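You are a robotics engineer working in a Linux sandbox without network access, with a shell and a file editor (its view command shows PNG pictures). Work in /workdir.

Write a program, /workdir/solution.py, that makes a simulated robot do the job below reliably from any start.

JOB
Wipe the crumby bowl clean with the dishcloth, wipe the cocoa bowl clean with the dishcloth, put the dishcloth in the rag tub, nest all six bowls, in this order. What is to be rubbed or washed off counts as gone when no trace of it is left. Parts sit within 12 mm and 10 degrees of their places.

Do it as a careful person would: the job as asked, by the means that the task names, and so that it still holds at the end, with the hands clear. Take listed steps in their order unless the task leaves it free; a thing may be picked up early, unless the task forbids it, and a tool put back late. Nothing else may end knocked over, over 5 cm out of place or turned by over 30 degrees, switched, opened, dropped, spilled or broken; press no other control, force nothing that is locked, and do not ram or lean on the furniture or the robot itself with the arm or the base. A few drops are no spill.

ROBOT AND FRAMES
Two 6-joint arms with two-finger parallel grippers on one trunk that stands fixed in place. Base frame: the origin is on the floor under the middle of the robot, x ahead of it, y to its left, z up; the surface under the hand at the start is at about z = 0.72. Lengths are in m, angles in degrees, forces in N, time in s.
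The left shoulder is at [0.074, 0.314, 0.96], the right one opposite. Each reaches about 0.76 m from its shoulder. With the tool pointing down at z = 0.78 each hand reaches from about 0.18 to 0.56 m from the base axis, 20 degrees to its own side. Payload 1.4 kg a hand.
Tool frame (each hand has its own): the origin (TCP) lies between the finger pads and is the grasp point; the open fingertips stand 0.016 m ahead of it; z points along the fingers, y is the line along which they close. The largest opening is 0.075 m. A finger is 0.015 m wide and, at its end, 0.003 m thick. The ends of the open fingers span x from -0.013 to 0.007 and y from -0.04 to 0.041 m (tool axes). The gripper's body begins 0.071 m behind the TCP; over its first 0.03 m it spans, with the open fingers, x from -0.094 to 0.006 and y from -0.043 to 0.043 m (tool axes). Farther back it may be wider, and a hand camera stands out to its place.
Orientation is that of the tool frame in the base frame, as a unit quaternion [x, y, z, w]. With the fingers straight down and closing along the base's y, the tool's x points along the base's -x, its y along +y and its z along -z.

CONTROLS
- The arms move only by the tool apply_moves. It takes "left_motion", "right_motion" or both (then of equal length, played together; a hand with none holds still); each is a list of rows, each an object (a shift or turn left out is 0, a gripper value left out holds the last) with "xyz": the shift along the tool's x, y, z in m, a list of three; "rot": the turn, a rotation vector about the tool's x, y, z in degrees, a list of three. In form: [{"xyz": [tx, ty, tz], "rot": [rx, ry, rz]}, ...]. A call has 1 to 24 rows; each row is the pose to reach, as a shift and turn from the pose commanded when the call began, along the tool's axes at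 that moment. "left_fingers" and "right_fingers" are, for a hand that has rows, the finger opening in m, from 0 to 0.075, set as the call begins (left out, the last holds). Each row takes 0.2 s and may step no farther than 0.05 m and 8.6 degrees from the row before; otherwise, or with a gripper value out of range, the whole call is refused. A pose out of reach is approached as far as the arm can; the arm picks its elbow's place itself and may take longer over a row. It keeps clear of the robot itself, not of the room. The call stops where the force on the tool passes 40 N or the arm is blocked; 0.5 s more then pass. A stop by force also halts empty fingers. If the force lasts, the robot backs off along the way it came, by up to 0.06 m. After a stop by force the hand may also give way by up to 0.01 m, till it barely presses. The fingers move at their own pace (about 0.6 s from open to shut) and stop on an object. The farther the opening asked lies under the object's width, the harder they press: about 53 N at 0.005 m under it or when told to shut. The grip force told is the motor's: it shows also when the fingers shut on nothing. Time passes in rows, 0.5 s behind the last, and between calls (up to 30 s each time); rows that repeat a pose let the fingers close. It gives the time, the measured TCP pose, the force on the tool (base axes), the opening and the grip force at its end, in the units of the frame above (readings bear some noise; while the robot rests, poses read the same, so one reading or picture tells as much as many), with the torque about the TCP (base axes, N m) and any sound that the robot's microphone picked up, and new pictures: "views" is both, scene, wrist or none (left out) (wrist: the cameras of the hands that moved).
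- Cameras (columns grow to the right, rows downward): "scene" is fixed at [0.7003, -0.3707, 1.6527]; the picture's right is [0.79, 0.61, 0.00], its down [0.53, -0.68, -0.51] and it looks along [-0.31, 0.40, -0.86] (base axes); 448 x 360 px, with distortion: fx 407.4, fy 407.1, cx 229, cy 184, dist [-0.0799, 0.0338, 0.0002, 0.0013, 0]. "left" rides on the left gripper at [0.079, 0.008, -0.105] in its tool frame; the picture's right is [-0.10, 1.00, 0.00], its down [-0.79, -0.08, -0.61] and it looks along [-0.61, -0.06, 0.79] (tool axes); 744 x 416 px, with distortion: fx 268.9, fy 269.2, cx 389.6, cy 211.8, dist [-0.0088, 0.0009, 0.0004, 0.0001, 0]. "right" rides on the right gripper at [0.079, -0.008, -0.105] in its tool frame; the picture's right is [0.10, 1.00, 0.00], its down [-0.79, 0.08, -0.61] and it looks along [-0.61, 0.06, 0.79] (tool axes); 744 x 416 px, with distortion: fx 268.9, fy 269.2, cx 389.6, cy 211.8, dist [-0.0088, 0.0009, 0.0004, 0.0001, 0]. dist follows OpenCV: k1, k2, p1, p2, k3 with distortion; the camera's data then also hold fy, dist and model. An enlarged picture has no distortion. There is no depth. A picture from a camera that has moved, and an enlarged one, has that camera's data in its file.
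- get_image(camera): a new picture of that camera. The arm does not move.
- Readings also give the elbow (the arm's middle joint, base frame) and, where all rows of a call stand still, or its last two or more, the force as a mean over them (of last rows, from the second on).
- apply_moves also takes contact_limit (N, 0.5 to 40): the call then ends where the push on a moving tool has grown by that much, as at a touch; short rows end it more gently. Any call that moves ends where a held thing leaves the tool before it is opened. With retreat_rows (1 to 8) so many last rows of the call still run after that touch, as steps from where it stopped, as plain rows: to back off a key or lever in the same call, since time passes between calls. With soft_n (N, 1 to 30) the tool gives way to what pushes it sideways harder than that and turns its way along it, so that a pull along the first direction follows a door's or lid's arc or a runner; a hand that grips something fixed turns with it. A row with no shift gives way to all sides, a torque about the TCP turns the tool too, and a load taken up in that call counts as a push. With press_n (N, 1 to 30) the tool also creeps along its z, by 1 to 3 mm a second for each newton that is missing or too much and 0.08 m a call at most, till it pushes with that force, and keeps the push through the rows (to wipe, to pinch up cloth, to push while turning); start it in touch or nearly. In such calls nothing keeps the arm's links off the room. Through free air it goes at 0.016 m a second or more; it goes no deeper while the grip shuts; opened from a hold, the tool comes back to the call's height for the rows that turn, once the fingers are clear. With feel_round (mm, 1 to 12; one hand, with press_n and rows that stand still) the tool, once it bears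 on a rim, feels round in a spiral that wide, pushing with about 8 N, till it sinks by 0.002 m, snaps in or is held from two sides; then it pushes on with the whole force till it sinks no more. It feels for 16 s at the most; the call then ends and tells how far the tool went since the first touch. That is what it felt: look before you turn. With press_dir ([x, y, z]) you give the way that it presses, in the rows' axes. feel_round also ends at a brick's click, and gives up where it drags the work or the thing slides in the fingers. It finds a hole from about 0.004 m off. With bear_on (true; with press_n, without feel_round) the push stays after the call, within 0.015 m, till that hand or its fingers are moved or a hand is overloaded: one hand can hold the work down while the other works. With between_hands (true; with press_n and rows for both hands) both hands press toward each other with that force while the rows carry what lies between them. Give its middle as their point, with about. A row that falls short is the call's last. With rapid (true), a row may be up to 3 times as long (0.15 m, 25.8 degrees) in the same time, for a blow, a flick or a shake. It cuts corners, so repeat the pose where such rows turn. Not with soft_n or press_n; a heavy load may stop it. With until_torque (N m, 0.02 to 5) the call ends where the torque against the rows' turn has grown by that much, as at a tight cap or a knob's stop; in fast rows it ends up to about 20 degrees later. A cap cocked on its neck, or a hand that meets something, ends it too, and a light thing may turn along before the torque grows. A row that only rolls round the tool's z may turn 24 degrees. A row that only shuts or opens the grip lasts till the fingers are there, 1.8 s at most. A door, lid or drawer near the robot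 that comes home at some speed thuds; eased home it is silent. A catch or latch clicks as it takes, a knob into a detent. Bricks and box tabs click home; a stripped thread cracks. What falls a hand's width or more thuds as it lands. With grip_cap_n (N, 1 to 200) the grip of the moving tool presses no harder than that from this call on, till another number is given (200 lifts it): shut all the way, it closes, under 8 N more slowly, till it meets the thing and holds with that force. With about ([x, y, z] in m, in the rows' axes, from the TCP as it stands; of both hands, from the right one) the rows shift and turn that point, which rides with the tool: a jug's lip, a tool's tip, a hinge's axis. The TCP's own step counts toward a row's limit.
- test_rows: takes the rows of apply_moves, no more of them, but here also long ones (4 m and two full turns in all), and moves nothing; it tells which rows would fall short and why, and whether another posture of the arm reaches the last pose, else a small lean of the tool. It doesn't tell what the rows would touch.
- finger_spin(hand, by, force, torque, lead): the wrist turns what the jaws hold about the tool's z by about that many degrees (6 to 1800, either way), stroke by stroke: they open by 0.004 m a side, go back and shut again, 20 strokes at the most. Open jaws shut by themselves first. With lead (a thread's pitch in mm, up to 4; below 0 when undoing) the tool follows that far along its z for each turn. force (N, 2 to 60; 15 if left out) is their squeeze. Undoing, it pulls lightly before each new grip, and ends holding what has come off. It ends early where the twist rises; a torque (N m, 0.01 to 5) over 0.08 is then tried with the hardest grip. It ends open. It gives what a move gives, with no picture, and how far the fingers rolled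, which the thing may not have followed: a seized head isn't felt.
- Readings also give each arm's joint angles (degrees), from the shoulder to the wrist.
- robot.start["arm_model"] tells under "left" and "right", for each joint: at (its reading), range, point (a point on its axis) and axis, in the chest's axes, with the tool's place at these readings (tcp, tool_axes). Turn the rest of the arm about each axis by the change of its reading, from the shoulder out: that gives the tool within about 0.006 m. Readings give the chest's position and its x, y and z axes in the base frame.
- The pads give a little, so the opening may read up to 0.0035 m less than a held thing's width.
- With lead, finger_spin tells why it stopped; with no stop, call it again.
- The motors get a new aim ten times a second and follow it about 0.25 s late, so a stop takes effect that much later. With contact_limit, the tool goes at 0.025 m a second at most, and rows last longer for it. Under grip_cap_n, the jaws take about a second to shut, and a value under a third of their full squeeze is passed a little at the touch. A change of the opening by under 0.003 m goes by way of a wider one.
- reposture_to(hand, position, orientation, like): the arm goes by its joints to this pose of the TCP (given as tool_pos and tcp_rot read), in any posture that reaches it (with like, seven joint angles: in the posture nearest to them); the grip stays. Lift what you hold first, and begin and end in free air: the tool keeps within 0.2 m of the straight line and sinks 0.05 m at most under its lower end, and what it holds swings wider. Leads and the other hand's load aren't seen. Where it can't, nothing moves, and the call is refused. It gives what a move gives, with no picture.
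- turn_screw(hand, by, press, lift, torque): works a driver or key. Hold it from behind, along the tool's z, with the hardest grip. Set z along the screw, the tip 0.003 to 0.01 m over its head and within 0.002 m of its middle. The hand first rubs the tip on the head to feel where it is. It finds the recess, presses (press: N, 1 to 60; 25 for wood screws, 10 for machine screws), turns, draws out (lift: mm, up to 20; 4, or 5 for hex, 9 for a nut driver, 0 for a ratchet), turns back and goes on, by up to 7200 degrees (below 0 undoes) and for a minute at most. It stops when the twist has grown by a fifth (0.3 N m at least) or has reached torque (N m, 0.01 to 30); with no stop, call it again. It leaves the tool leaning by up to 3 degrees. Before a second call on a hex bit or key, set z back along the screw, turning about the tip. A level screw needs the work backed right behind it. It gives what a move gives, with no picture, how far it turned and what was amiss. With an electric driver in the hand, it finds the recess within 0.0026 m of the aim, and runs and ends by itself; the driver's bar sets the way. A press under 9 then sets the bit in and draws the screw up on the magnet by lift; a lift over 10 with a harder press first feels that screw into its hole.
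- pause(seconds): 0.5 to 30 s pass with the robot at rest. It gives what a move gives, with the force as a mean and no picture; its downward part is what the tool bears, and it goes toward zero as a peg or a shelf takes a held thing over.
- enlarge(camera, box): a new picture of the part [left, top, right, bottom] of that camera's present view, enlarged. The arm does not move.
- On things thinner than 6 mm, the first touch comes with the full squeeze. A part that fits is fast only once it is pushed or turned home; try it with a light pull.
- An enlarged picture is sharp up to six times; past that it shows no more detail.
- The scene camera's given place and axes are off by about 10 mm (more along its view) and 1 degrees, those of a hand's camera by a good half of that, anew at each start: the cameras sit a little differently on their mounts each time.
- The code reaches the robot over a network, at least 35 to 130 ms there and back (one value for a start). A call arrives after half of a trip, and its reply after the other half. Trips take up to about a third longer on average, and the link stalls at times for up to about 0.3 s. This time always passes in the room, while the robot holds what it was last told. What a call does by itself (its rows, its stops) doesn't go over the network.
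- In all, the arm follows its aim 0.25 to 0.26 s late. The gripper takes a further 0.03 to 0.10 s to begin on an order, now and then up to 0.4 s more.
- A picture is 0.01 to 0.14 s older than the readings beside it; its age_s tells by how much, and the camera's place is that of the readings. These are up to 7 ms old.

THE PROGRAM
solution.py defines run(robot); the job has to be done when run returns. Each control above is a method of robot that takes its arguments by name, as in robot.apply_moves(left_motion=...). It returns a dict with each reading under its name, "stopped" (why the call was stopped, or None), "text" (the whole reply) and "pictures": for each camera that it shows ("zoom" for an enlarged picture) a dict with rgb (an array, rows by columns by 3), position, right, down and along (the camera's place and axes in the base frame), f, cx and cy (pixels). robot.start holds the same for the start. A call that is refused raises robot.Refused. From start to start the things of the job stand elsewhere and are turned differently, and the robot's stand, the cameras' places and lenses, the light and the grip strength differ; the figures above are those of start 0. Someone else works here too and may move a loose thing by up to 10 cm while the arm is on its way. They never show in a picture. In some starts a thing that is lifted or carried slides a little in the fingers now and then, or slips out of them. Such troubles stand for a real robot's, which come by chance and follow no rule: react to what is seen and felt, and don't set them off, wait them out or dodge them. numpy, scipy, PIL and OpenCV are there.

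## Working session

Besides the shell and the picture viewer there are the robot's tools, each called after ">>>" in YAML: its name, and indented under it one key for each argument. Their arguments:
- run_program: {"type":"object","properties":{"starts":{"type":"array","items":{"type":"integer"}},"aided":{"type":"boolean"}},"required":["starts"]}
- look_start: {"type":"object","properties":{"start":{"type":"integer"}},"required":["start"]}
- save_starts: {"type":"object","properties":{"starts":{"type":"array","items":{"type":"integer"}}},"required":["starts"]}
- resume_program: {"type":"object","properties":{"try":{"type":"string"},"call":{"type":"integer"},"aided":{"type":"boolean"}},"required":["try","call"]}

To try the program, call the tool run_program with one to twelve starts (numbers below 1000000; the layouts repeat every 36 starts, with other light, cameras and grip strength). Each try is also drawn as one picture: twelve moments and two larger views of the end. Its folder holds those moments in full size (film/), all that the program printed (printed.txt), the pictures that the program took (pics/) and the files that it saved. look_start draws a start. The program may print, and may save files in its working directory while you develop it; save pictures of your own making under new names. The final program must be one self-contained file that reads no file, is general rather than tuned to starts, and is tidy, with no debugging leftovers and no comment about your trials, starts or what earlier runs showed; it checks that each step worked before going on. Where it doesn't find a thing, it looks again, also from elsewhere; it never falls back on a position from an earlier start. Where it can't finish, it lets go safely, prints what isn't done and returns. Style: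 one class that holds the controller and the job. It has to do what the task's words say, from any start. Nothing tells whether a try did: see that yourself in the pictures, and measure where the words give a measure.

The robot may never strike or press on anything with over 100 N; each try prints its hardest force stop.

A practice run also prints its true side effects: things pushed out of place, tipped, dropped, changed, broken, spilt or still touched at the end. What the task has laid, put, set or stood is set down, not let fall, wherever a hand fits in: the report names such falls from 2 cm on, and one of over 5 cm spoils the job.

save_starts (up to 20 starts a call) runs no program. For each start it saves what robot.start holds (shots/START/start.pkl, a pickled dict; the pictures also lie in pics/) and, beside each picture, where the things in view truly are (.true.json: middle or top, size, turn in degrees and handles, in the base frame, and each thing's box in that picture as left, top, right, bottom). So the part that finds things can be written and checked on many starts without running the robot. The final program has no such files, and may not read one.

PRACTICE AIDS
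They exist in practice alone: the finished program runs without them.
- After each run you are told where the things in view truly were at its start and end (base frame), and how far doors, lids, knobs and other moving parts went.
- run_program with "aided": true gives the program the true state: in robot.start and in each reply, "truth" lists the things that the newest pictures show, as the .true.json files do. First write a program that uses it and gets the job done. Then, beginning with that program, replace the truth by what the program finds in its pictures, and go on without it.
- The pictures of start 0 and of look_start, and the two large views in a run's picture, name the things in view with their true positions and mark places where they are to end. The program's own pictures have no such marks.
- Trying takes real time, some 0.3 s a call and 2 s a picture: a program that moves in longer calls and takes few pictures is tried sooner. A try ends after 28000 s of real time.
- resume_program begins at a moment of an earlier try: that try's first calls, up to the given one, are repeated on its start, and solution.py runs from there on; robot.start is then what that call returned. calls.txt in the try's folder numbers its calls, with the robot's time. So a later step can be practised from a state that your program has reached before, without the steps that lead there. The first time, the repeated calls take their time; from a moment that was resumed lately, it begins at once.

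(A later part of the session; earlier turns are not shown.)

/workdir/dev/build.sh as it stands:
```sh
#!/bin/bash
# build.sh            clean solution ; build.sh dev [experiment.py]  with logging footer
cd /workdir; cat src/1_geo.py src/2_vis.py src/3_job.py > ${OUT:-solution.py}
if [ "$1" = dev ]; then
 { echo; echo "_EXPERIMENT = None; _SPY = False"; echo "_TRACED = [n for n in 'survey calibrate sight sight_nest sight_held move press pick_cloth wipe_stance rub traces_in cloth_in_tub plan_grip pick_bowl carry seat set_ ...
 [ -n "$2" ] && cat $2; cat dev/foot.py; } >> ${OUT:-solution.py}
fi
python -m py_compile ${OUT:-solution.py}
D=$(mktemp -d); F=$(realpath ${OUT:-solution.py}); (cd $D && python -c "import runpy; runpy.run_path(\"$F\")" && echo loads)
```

View /workdir/dev/a.png

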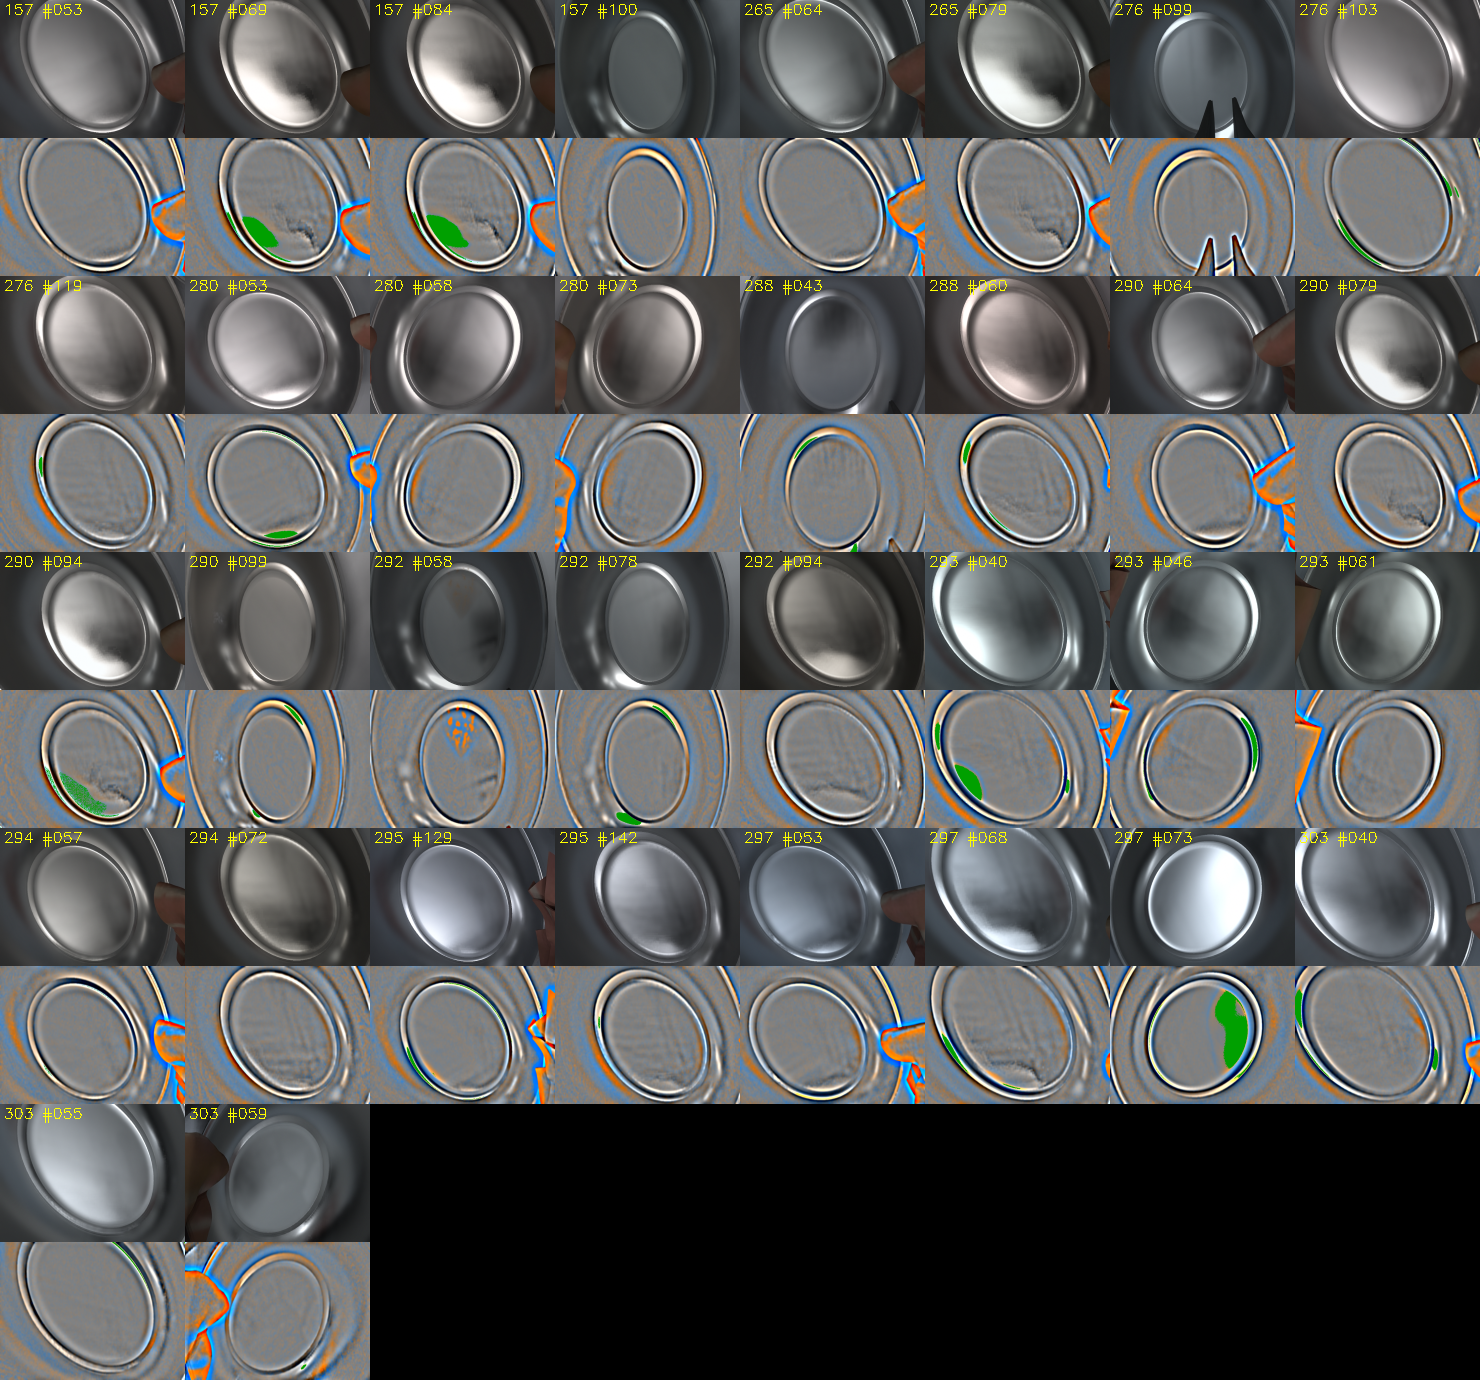

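View /workdir/runs/041_start276/film.png

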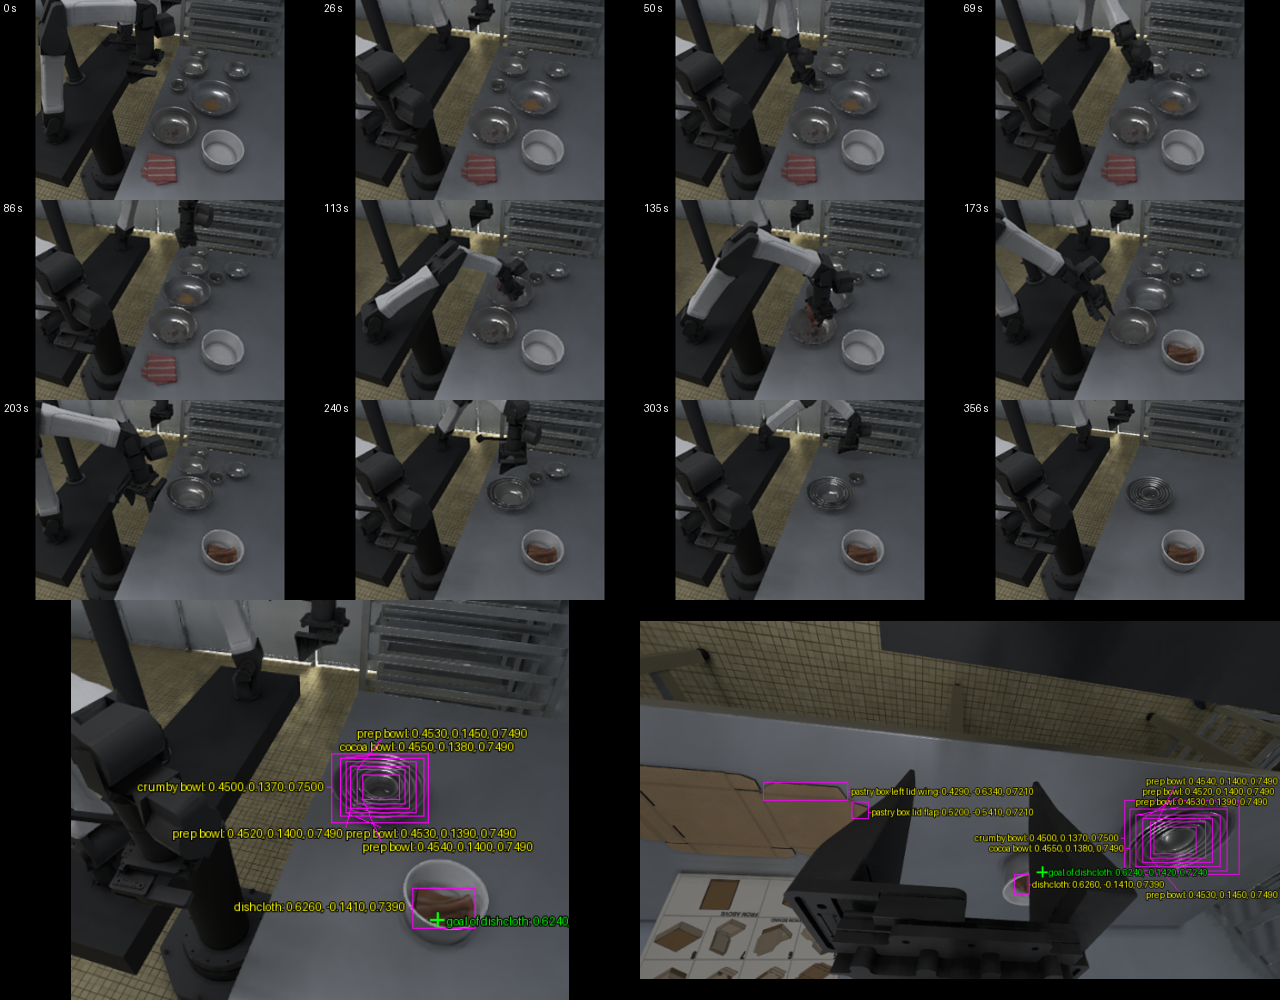

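```bash
cd /workdir; cat src/2_vis.py
```

```text
# ---------------------------------------------------------------- pictures

def make_view(picture):
    """A picture with its camera, its edges (double-angle form, length 0 to 1) and its sharp slopes."""
    view = SimpleNamespace(
        rgb=picture["rgb"], eye=np.array(picture["position"], float),
        axes=np.array([picture["right"], picture["down"], picture["along"]], float),
        f=np.array([picture["f"], picture.get("fy", picture["f"])]),
        centre=np.array([picture["cx"], picture["cy"]]),
        dist=np.array(picture.get("dist", np.zeros(5)), float))
    view.clear = np.zeros(view.rgb.shape[:2], np.uint8)
    view.clear[2:-2, 2:-2] = 1
    view.grey = np.log(view.rgb.astype(np.float32).mean(axis=2) + 15)
    fine = cv2.GaussianBlur(view.grey, (0, 0), 0.8) - cv2.GaussianBlur(view.grey, (0, 0), 3.0)
    gx, gy = cv2.Scharr(fine, -1, 1, 0) / 32, cv2.Scharr(fine, -1, 0, 1) / 32
    power = gx * gx + gy * gy
    local = cv2.GaussianBlur(power, (0, 0), 3.0)
    floor = max(0.006, 2.2 * float(np.sqrt(np.percentile(power, 30))))
    view.edges = np.dstack([gx * gx - gy * gy, 2 * gx * gy]) / (power + 0.6 * local + floor ** 2)[..., None]
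    colour = np.log(view.rgb.astype(np.float32) + 12)
    shades = np.dstack([colour.mean(axis=2), 2.5 * (colour[..., 2] - colour[..., 0])])
    sharp = cv2.GaussianBlur(shades, (0, 0), 0.8) - cv2.GaussianBlur(shades, (0, 0), 2.2)
    view.slopes = np.dstack([cv2.Scharr(sharp, -1, 1, 0), cv2.Scharr(sharp, -1, 0, 1)]) / 32
    return view


def project(view, points):
    local = (points - view.eye) @ view.axes.T
    depth = np.maximum(local[..., 2], 1e-3)
    x, y = np.clip(local[..., 0] / depth, -2, 2), np.clip(local[..., 1] / depth, -2, 2)
    k1, k2, p1, p2, _ = view.dist
    r2 = x * x + y * y
    gain = 1 + r2 * (k1 + r2 * k2)
    return view.centre + view.f * np.stack([x * gain + 2 * p1 * x * y + p2 * (r2 + 2 * x * x),
                                            y * gain + 2 * p2 * x * y + p1 * (r2 + 2 * y * y)], -1)


def rays(view, pixels):
    matrix = np.array([[view.f[0], 0, view.centre[0]], [0, view.f[1], view.centre[1]], [0, 0, 1]])
    flat = cv2.undistortPoints(np.asarray(pixels, float).reshape(-1, 1, 2), matrix, view.dist)[:, 0]
    return unit(np.column_stack([flat, np.ones(len(flat))]) @ view.axes)


def sample(image, pixels):
    grid = pixels.reshape(-1, pixels.shape[-2], 2).astype(np.float32)
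    parts = [cv2.remap(image, grid[i:i + 30000], None, cv2.INTER_LINEAR) for i in range(0, len(grid), 30000)]
    return np.concatenate(parts).reshape(pixels.shape[:-1] + image.shape[2:])


def levelled(view):
    """The view with the known rise and tilt of the hand's readings taken out."""
    levelling = turn([*view.error[1:], 0.0])
    eye = view.pivot + levelling @ (view.eye - view.pivot) - UP * view.error[0]
    return SimpleNamespace(**{**vars(view), "eye": eye, "axes": view.axes @ levelling.T})


def on_plane(view, pixels, height):
    view = levelled(view)
    direction = rays(view, pixels)
    return view.eye + direction * ((height - view.eye[2]) / np.minimum(direction[:, 2], -0.05))[:, None]


def hide(view, points, margin=0):
    """Takes the outline of these points out of the part of the picture that is searched."""
    hull = cv2.convexHull(project(view, points).astype(np.int32))
    cv2.fillConvexPoly(view.clear, hull, 0)
    if margin:
        cv2.polylines(view.clear, [hull], True, 0, 2 * margin)


def hide_gripper(view, pose, opening):
    half = opening / 2
    finger = np.array([[0.008, half - 0.002, 0.017], [0.008, half + 0.006, 0.017], [-0.015, half - 0.002, 0.016],
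                       [-0.004, half + 0.030, -0.045], [-0.004, half + 0.034, -0.066],
                       [-0.06, half - 0.002, -0.06], [-0.06, half + 0.032, -0.066]])
    body = np.array([[x, y, -0.06] for x in (-0.006, -0.2) for y in (-0.06, 0.06)])
    for part in (finger, finger * [1, -1, 1], body):
        hide(view, pose[0] + part @ pose[1].T)


def find_tip(grey, near):
    """Pixel of the dark fingertip that points up near the expected pixel."""
    u, v = np.round(near).astype(int)
    patch = cv2.GaussianBlur(grey[v - 35:v + 55, u - 55:u + 55], (0, 0), 0.8)
    dark, light = np.percentile(patch[55:], 12), np.percentile(patch[:45], 60)
    mask = (patch < dark + 0.42 * (light - dark)).astype(np.uint8)
    labels = cv2.connectedComponents(cv2.morphologyEx(mask, cv2.MORPH_OPEN, np.ones((3, 3))))[1]
    bottom = labels[-1][labels[-1] > 0]
    if not len(bottom):
        return None
    rows, columns = np.nonzero(labels == np.bincount(bottom).argmax())
    top = rows <= rows.min() + 2
    if rows.min() == 0 or np.ptp(columns[top]) > 10:
        return None
    return np.array([u - 55 + columns[top].mean(), v - 35 + rows.min()])


def outline(view, points):
    """Pixels of closed curves and their outward normals in the picture."""
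    pixels = project(view, points)
    along = unit(np.roll(pixels, -1, -2) - np.roll(pixels, 1, -2))
    return pixels, np.stack([-along[..., 1], along[..., 0]], -1)


def agreement(edges, pixels, normals):
    field = sample(edges, pixels)
    nx, ny = normals[..., 0], normals[..., 1]
    return field[..., 0] * (nx * nx - ny * ny) + 2 * field[..., 1] * nx * ny


def tilted(points, tilt, pivot):
    """Points of a level world in the frame of the readings, which is tilted about pivot."""
    return (points - pivot) @ turn([tilt[0], tilt[1], 0.0]) + pivot


def rim_points(rims, count):
    """Middle lines of rims, which are rows of offset (x, y, z), radius and their common tilt."""
    return rims[:, None, :3] + (rims[:, None, 3:4] - BEAD) * (ring(count) @ turn([*rims[0, 4:], 0.0]).T)


def rims_of(nest, tilt=(0.0, 0.0)):
    return np.array([[*offset, RADIUS[name], *tilt] for name, offset in nest.items()])


def lone_rim(name, tilt=(0.0, 0.0)):
    return rims_of({name: np.zeros(3)}, tilt)


def rim_frame(view, points):
    """Pixels, normals and pixels to the millimetre along rims, each as one flat list."""
    pixels, normals = outline(view, points)
    across = unit(np.cross(np.roll(points, -1, -2) - np.roll(points, 1, -2), points - view.eye))
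    scale = np.abs(((project(view, points + 0.001 * across) - pixels) * normals).sum(-1)).clip(0.5, 10)
    return pixels.reshape(-1, 1, 2), normals.reshape(-1, 1, 2), scale.reshape(-1, 1)


def band_match(view, pixels, normals, scale):
    """How much each place across a line, in quarter millimetres, looks like the middle of a rim.

    A rim is a light band with a sharp outer edge. Three points along the line give one row.
    """
    places = pixels + (np.arange(-64, 65) / 4 * scale)[..., None] * normals
    seen = (sample(view.clear, places) > 0).reshape(-1, 3, 129).all(axis=1)
    slopes = sample(view.slopes, places)
    slopes = slopes[..., :2] * normals[..., :1] + slopes[..., 2:] * normals[..., 1:]
    slopes = (slopes.reshape(-1, 3, 129, 2).mean(axis=1) * seen[..., None]).astype(np.float32)
    power = (slopes ** 2).sum(axis=-1)
    norm = power + 6 * cv2.blur(power, (49, 3)) + 0.004 ** 2
    light, blue = slopes[..., 0] / np.sqrt(norm), slopes[..., 1] / np.sqrt(norm)
    match = (np.roll(power / norm + 0.35 * blue, -8, 1) - 0.3 * np.roll(cv2.blur(light, (5, 1)), -7, 1)
             + 0.4 * np.roll(cv2.blur(light, (13, 1)), 7, 1))
    usual = (match * seen).sum(axis=1, keepdims=True) / (seen.sum(axis=1, keepdims=True) + 1)
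    return np.where(np.roll(seen, -8, 1), match - usual, 0).astype(np.float32), seen[:, 56:73].all(axis=1)


def refine(view, shape, start, prior, spread, reach):
    """Fits the five values from which shape makes rims, by guesses that narrow down from within reach of start."""
    state, chance = np.array(start, float), np.random.default_rng(0)
    for span in (1000 * reach, 2.0):
        pixels, normals, scale = rim_frame(view, shape(state))
        match, seen = band_match(view, pixels, normals, scale)
        effect = np.hstack([((project(view, shape(state + 1e-4 * axis)).reshape(-1, 1, 2) - pixels) * normals).sum(2)
                            for axis in np.eye(5)]) / (1e-4 * scale)
        effect = effect[1::3]
        firmness = effect[seen].T @ effect[seen] / max(seen.sum(), 1) + np.diag((0.5 * span / spread) ** 2)
        stride = np.linalg.cholesky(np.linalg.inv(firmness)).T
        best, width = np.zeros((1, 5)), span / 4
        for blur, keep in ((0.25 * span, 30), (0.15 * span, 12), (0.1 * span, 6)):
            steps = chance.normal(size=(len(best), 2400 // len(best), 5)) @ stride
            guesses = np.vstack([best, (best[:, None] + width * steps).reshape(-1, 5)])
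            columns = np.rint(4 * guesses @ effect.T).clip(-52, 52).astype(np.int32) + 64
            soft = cv2.GaussianBlur(match, (0, 0), 2.8 * blur, sigmaY=0.01)
            merit = soft.take(columns + 129 * np.arange(len(soft), dtype=np.int32)).mean(axis=1)
            order = np.argsort(0.003 * (((state + guesses - prior) / spread) ** 2).sum(axis=1) - merit)
            best, fitness, width = guesses[order[:keep]], merit[order[0]], 0.35 * blur
        state = state + best[0]
    pixels, normals, scale = (part[1::3] for part in rim_frame(view, shape(state)))
    band = pixels + (np.linspace(-2.6, 2.6, 9) * scale)[..., None] * normals
    strength = np.linalg.norm(sample(view.edges, band), axis=-1)
    aligned = (agreement(view.edges, band, normals) / (strength + 1e-6)).clip(0) ** 8
    support = np.clip((strength * (1.3 * aligned - 0.3)).mean(axis=1) / 0.25, -1, 1) @ seen
    score = (0.5 * support + 0.8 * len(seen) * fitness) / max(seen.sum(), 0.3 * len(seen))
    return SimpleNamespace(state=state, rim=shape(state)[0, ::3], seen=seen.mean(), score=score)


def fit_rims(view, rims, start, prior, spread, reach):
    """Fits the centre of a set of level rims and the tilt of the hand's readings."""
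    circles = rim_points(rims, 300 if len(rims) < 3 else 150)
    fit = refine(view, lambda values: tilted(values[:3] + circles, values[3:], view.pivot), start, prior, spread, reach)
    fit.centre, fit.tilt = fit.state[:3], fit.state[3:]
    fit.score -= 0.02 * (((fit.state - prior) / spread)[2:] ** 2).sum()
    return fit


def softened(view, pixels):
    return cv2.GaussianBlur(view.edges * view.clear[..., None], (0, 0), max(0.8, pixels))


def rough_match(view, edges, rims):
    """How well each set of rims, given as points, lies on edges."""
    pixels, normals = outline(view, rims)
    seen = sample(view.clear, pixels) > 0
    return ((agreement(edges, pixels, normals) * seen).sum(axis=(-1, -2))
            / np.maximum(seen.sum(axis=(-1, -2)), 0.55 * rims.shape[-2] * rims.shape[-3]))


def peaks(scores, count):
    """Indices of the highest local peaks of a table of scores."""
    places = np.argwhere(scores >= maximum_filter(scores, 3))
    return sorted(map(tuple, places), key=lambda at: -scores[at])[:count]


def find_rims(view, rims, near, span, doubt=(0.007, 0.045), error=None, count=5):
    """Fits, best first, of a set of rims within span of a guessed centre.

    error is the rise and tilt to expect in the hand's readings, doubt that of the two.
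    """
    error = view.error if error is None else error
    near, tilt = near + UP * error[0], error[1:]
    distance, radius = np.linalg.norm(near - view.eye), rims[0, 3]
    step = float(np.clip(distance * 0.016, 0.0025, 0.0055))
    axis = np.arange(-int(span / step), int(span / step) + 1) * step
    flat = near + np.stack(np.meshgrid(axis, axis, [0.0], indexing="ij"), -1)[:, :, 0]
    scale_doubt = (doubt[0] + doubt[1] * apart(near, view.pivot)) / max(view.eye[2] - near[2], 0.05)
    layers = int(np.clip(round(1.5 * scale_doubt * radius / step), 0, 3))
    depths = np.arange(-layers, layers + 1)[:, None] * step / radius
    centres = flat[:, :, None] + depths * (flat - view.eye)[:, :, None]
    edges, circles = softened(view, 0.55 * step * view.f[0] / distance), rim_points(rims, 36 if len(rims) < 3 else 20)
    scores = np.full(centres.shape[:3], -1.0, np.float32)
    framed = (np.abs(project(view, flat) - view.centre) < 1.15 * view.centre).all(axis=-1) | (span < 0.05)
    for index in np.flatnonzero(framed.any(axis=1)):
        row = centres[index, framed[index]][..., None, None, :]
        scores[index, framed[index]] = rough_match(view, edges, tilted(row + circles, tilt, view.pivot))
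    spread = np.array([0.2, 0.2, doubt[0], doubt[1], doubt[1]])
    fits = [fit_rims(view, rims, np.r_[centres[at], tilt], np.r_[flat[at[:2]], tilt], spread, 0.009)
            for at in peaks(scores, count)]
    return sorted(fits, key=lambda fit: -fit.score)


def find_nested(view, expected, whole):
    """From a guess of the whole nest, fits each rim inside the one before, then the whole with these offsets.

    The weakest rim makes half of the score. The innermost may sit askew; unless it is found, the score is nil.
    """
    nest, innermost = dict(expected), list(expected)[-1]
    for _ in range(2):
        fits, error, before = {}, np.r_[0.0, whole.tilt], whole.centre
        for name, offset in nest.items():
            near = np.r_[before[:2], whole.centre[2] + offset[2]]
            fit = find_rims(view, lone_rim(name), near, 0.013, (0.0015, 0.003), error, 2)[0]
            if fit.score < 0.55 and name == innermost:
                askew = find_rims(view, lone_rim(name), near, 0.025, (0.008, 0.1), error)
                fit = next((other for other in askew if abs((other.rim - fit.rim)[:, 2].mean()) < 0.016), fit)
            fits[name] = fit
            if fit.score > 0.5:
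                nest[name], before = level((fit.rim - fits[CRUMBY].rim).mean(axis=0)) + UP * offset[2], fit.centre
        guess = np.r_[fits[CRUMBY].centre, whole.tilt]
        whole = fit_rims(view, rims_of(nest), guess, guess, np.array([10, 10, 6, 40, 40]) / 1000, 0.004)
    whole.nest = nest
    whole.score = (fits[innermost].score >= 0.55) * (whole.score + min(fit.score for fit in fits.values())) / 2
    return whole


def find_askew(views, name, near):
    """Rims, raised and tipped as if they lay on other things, scored by how well two views agree on them.

    A rim of another size fits each view alone, but at places that differ along the step between the two.
    """
    views, across, steps = [levelled(view) for view in views], np.arange(-20, 21) * 0.005, np.arange(-5, 6) * 0.2
    centres = near + np.stack(np.meshgrid(across, across, np.arange(6) * 0.012, indexing="ij"), -1)
    edges = [softened(view, 0.003 * view.f[0] / np.linalg.norm(near - view.eye)) for view in views]
    spread, leeway = np.array([0.02, 0.02, 0.008, 0.1, 0.1]), np.array([0.015, 0.015, 0.008, 0.13, 0.13])
    way, found = unit(views[1].eye - views[0].eye), []

    def shape(values, count=300):
        return values[:3] + rim_points(lone_rim(name, values[3:]), count)

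    for least, most in ((0.0, 0.3), (0.3, 0.7), (0.7, 1.05)):
        tilts = [tilt for tilt in product(steps, steps) if least <= np.hypot(*tilt) < most]
        first, second = (np.float32([rough_match(view, soft, centres[..., None, None, :] + shape((0, 0, 0, *tilt), 24))
                                     for tilt in tilts]) for view, soft in zip(views, edges))
        scores = np.minimum(first, maximum_filter(second, (1, 3, 3, 1)))
        for at in peaks(scores.max(axis=0), 14):
            state, fits = np.r_[centres[at], tilts[scores[(..., *at)].argmax()]], []
            for view in (*views, views[0]):
                fits = fits[-1:] + [refine(view, shape, state, state, spread, 0.009)]
                state = fits[-1].state
            gap = fits[0].state - state
            discord = ((gap / leeway) ** 2).sum() + (gap[:3] @ way / 0.0065) ** 2
            found.append(SimpleNamespace(state=state + gap / 2, score=min(fit.score for fit in fits) - 0.1 * discord))
    return found


def find_held(view, pose, name, grasp, looseness):
    """Fits the grasp, as held_bowl takes it, of a rim that runs between the fingers."""
    circle = rim_points(lone_rim(name), 300)

    def shape(values, stride=1):
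        centre, axes = held_bowl(name, values)
        return pose[0] + (centre + circle[:, ::stride] @ axes.T) @ pose[1].T

    spread = np.array([0.002, 0.0007, 0.003, 0.05, 0.05]) * [1, 1, min(looseness, 2), looseness, looseness]
    angles = np.linspace(-2, 2, 1 + 2 * int(4 * looseness)) * spread[3]
    guesses = grasp + np.array([[[[0, 0, slide, flare, pitch] for slide in np.linspace(-2, 2, 7) * spread[2]]
                                 for pitch in angles] for flare in angles])
    rims = np.array([shape(guess, 10) for guess in guesses.reshape(-1, 5)])
    scores = rough_match(view, softened(view, 2.5), rims).reshape(guesses.shape[:3]).astype(np.float32)
    return max((refine(view, shape, guesses[at][scores[at].argmax()], grasp, spread, 0.006)
                for at in peaks(scores.max(axis=2), 3)), key=lambda fit: fit.score)


def gloss(view, fit):
    """How far the glints inside a rim outshine its duller parts: under GLOSSY for the tub, over it for steel."""
    middle = fit.rim.mean(axis=0)
    pixels = np.array([project(view, middle + (fit.rim - middle) * share) for share in np.arange(0.1, 0.85, 0.05)])
    seen = (sample(view.clear, pixels) > 0) & (sample(cv2.dilate(cloth_mask(view), np.ones((13, 13))), pixels) == 0)
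    return np.ptp(np.percentile(sample(view.grey, pixels)[seen], (20, 97))) if seen.mean() > 0.2 else GLOSSY


def mismatch(view, name, fit):
    """Marks down a fit whose surface is wrong for it; only the tub and two bowls are alike in size."""
    sense = {TUB: 1, LARGE: -1, MEDIUM: -1}.get(name, 0)
    return sense and float(np.clip(4 * sense * (gloss(view, fit) - GLOSSY), 0, 0.4))


def find_vessels(view, names):
    """The vessels that a wide view shows, as fits by name; a floor inside a rim is not taken for one."""
    fits = []
    for name in names:
        for fit in find_rims(view, lone_rim(name), level(view.eye + 0.15 * view.axes[2]) + UP * rim_height(name), 0.32):
            if fit.score > 0.45 and fit.seen > 0.45:
                fit.score -= mismatch(view, name, fit)
                fit.name, fit.outline = name, project(view, fit.rim).astype(np.float32)
                if fit.score > 0.45:
                    fits.append(fit)
    kept = []
    for fit in sorted(fits, key=lambda fit: -fit.score):
        if all(np.linalg.norm(fit.outline - other.outline, axis=1).mean() > 0.2 * np.ptp(fit.outline, axis=0).mean()
               for other in kept):
            kept.append(fit)
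    found = {}
    for fit in kept:
        middle = tuple(map(float, fit.outline.mean(0)))
        if not any(cv2.pointPolygonTest(other.outline, middle, False) > 0
                   and cv2.contourArea(other.outline) > cv2.contourArea(fit.outline) for other in kept):
            found.setdefault(fit.name, fit)
    return found


def cloth_mask(view):
    """Patches that are as red as the clean cloth somewhere and no yellower than the soiled one."""
    colour = np.log(cv2.GaussianBlur(view.rgb, (0, 0), 1.0).astype(np.float32) + 6)
    red, yellow = colour[..., 0] - colour[..., 1], colour[..., 1] - colour[..., 2]
    red, yellow = red - np.median(red), np.maximum(yellow - np.median(yellow), 0)
    core, brown = (cv2.morphologyEx(mask.astype(np.uint8), cv2.MORPH_OPEN, np.ones((3, 3))) for mask in (
        (red - 0.7 * yellow > 0.2) & (colour[..., 0] > 3.5), (red - 0.5 * yellow > 0.09) & (red > 0.22)))
    brown = cv2.morphologyEx(brown, cv2.MORPH_CLOSE, cv2.getStructuringElement(cv2.MORPH_ELLIPSE, (13, 13)))
    patches = cv2.connectedComponents(brown)[1]
    return brown * np.isin(patches, patches[core > 0])


def find_cloth(view):
    """The largest cloth-coloured patch, laid out on the table, or None."""
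    patches = []
    for contour in cv2.findContours(cloth_mask(view), cv2.RETR_EXTERNAL, cv2.CHAIN_APPROX_NONE)[0]:
        if cv2.contourArea(contour) < 200:
            continue
        pixels = contour[:, 0].astype(float)
        edge = (on_plane(view, pixels, TABLE + 0.008)[:, :2] * 1000).astype(np.float32)
        moments = cv2.moments(edge)
        centre = np.array([moments["m10"], moments["m01"], 0.0]) / max(moments["m00"], 1.0) / 1000
        if 1500 < moments["m00"] < 55000 and apart(centre, view.eye) < 1.4 * (view.eye[2] - TABLE):
            whole = sample(cv2.erode(view.clear, np.ones((5, 5))), pixels[None]).mean()
            patches.append(SimpleNamespace(centre=centre, edge=edge, area=moments["m00"] * 1e-6, whole=whole,
                                           yaw=np.radians(cv2.minAreaRect(edge)[2])))
    return max(patches, key=lambda patch: patch.area, default=None)


def specks(image):
    """How much each pixel is the middle of a small round hollow; lines and steps count for nothing."""
    depths = []
    for size in (2.0, 3.5):
        soft = cv2.GaussianBlur(image, (0, 0), size)
        xx, yy, xy, x, y = (cv2.Sobel(soft, -1, *order) for order in ((2, 0), (0, 2), (1, 1), (1, 0), (0, 1)))
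        depths.append(size ** 2 * ((xx + yy) / 2 - 1.6 * np.hypot((xx - yy) / 2, xy)) - size * np.hypot(x, y) / 4)
    return np.max(depths, axis=0)


def find_traces(view, name, fit):
    """Specks on a bowl's floor as offsets from its middle, and which of the floor's points are hidden or in glare.

    Crumbs show by their yellow; cocoa is dark, and redder than the flecks of a reflection.
    """
    axis = np.arange(-0.7 * RADIUS[name], 0.7 * RADIUS[name], 0.0004)
    offsets = np.stack(np.meshgrid(axis, axis, [0.0]), -1)[:, :, 0]
    share = np.linalg.norm(offsets, axis=-1) / RADIUS[name]
    pixels = project(view, tilted(fit.centre - UP * (HEIGHT[name] - BEAD - SHEET) + offsets, fit.tilt, view.pivot))
    colour = np.log(sample(view.rgb.astype(np.float32), pixels) + 10)
    warmth = colour[..., 0] - colour[..., 2]
    covered = (cv2.GaussianBlur(warmth, (0, 0), 2) > np.percentile(warmth, 30) + 0.22).astype(np.uint8)
    covered = cv2.morphologyEx(covered, cv2.MORPH_OPEN, np.ones((17, 17))) | (sample(view.clear, pixels) == 0)
    hidden = cv2.dilate(covered, np.ones((15, 15))) > 0
    dark, red = specks(colour.mean(axis=2)), specks(colour[..., 1:].mean(axis=2) - colour[..., 0])
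    marked = specks(-warmth) > 0.03 if name == CRUMBY else dark > np.where(red > 0.009, 0.035, 0.075)
    glare = colour.min(axis=2) > np.log(250 + 10)
    return offsets[marked & ~hidden & (share < FLOOR_SHARE + 0.04)], (hidden | glare)[share < FLOOR_SHARE]
```

```bash
cd /workdir; dev/build.sh; rm -rf src_v13; cp -r src src_v13; cp solution.py dev/solution_v13.py; wc -l solution.py; awk 'length>120' solution.py; grep -nE 'truth|open\(|pickle|imwrite|dbg|TODO|start [0-9]|print\(' solution.py; python -m pyflakes solution.py 2>&1 | head; grep -c '^class ' solution.py
```

```text
loads
1777 solution.py
641:            print(f"Stopped: {trouble}.")
644:        print("Not done, or not seen to be done: " + "; ".join(left) + "." if left else "All steps are done.")
654:                print(f"The {hand} hand is not parked: {trouble}.")
python3.13: No module named pyflakes
1
```

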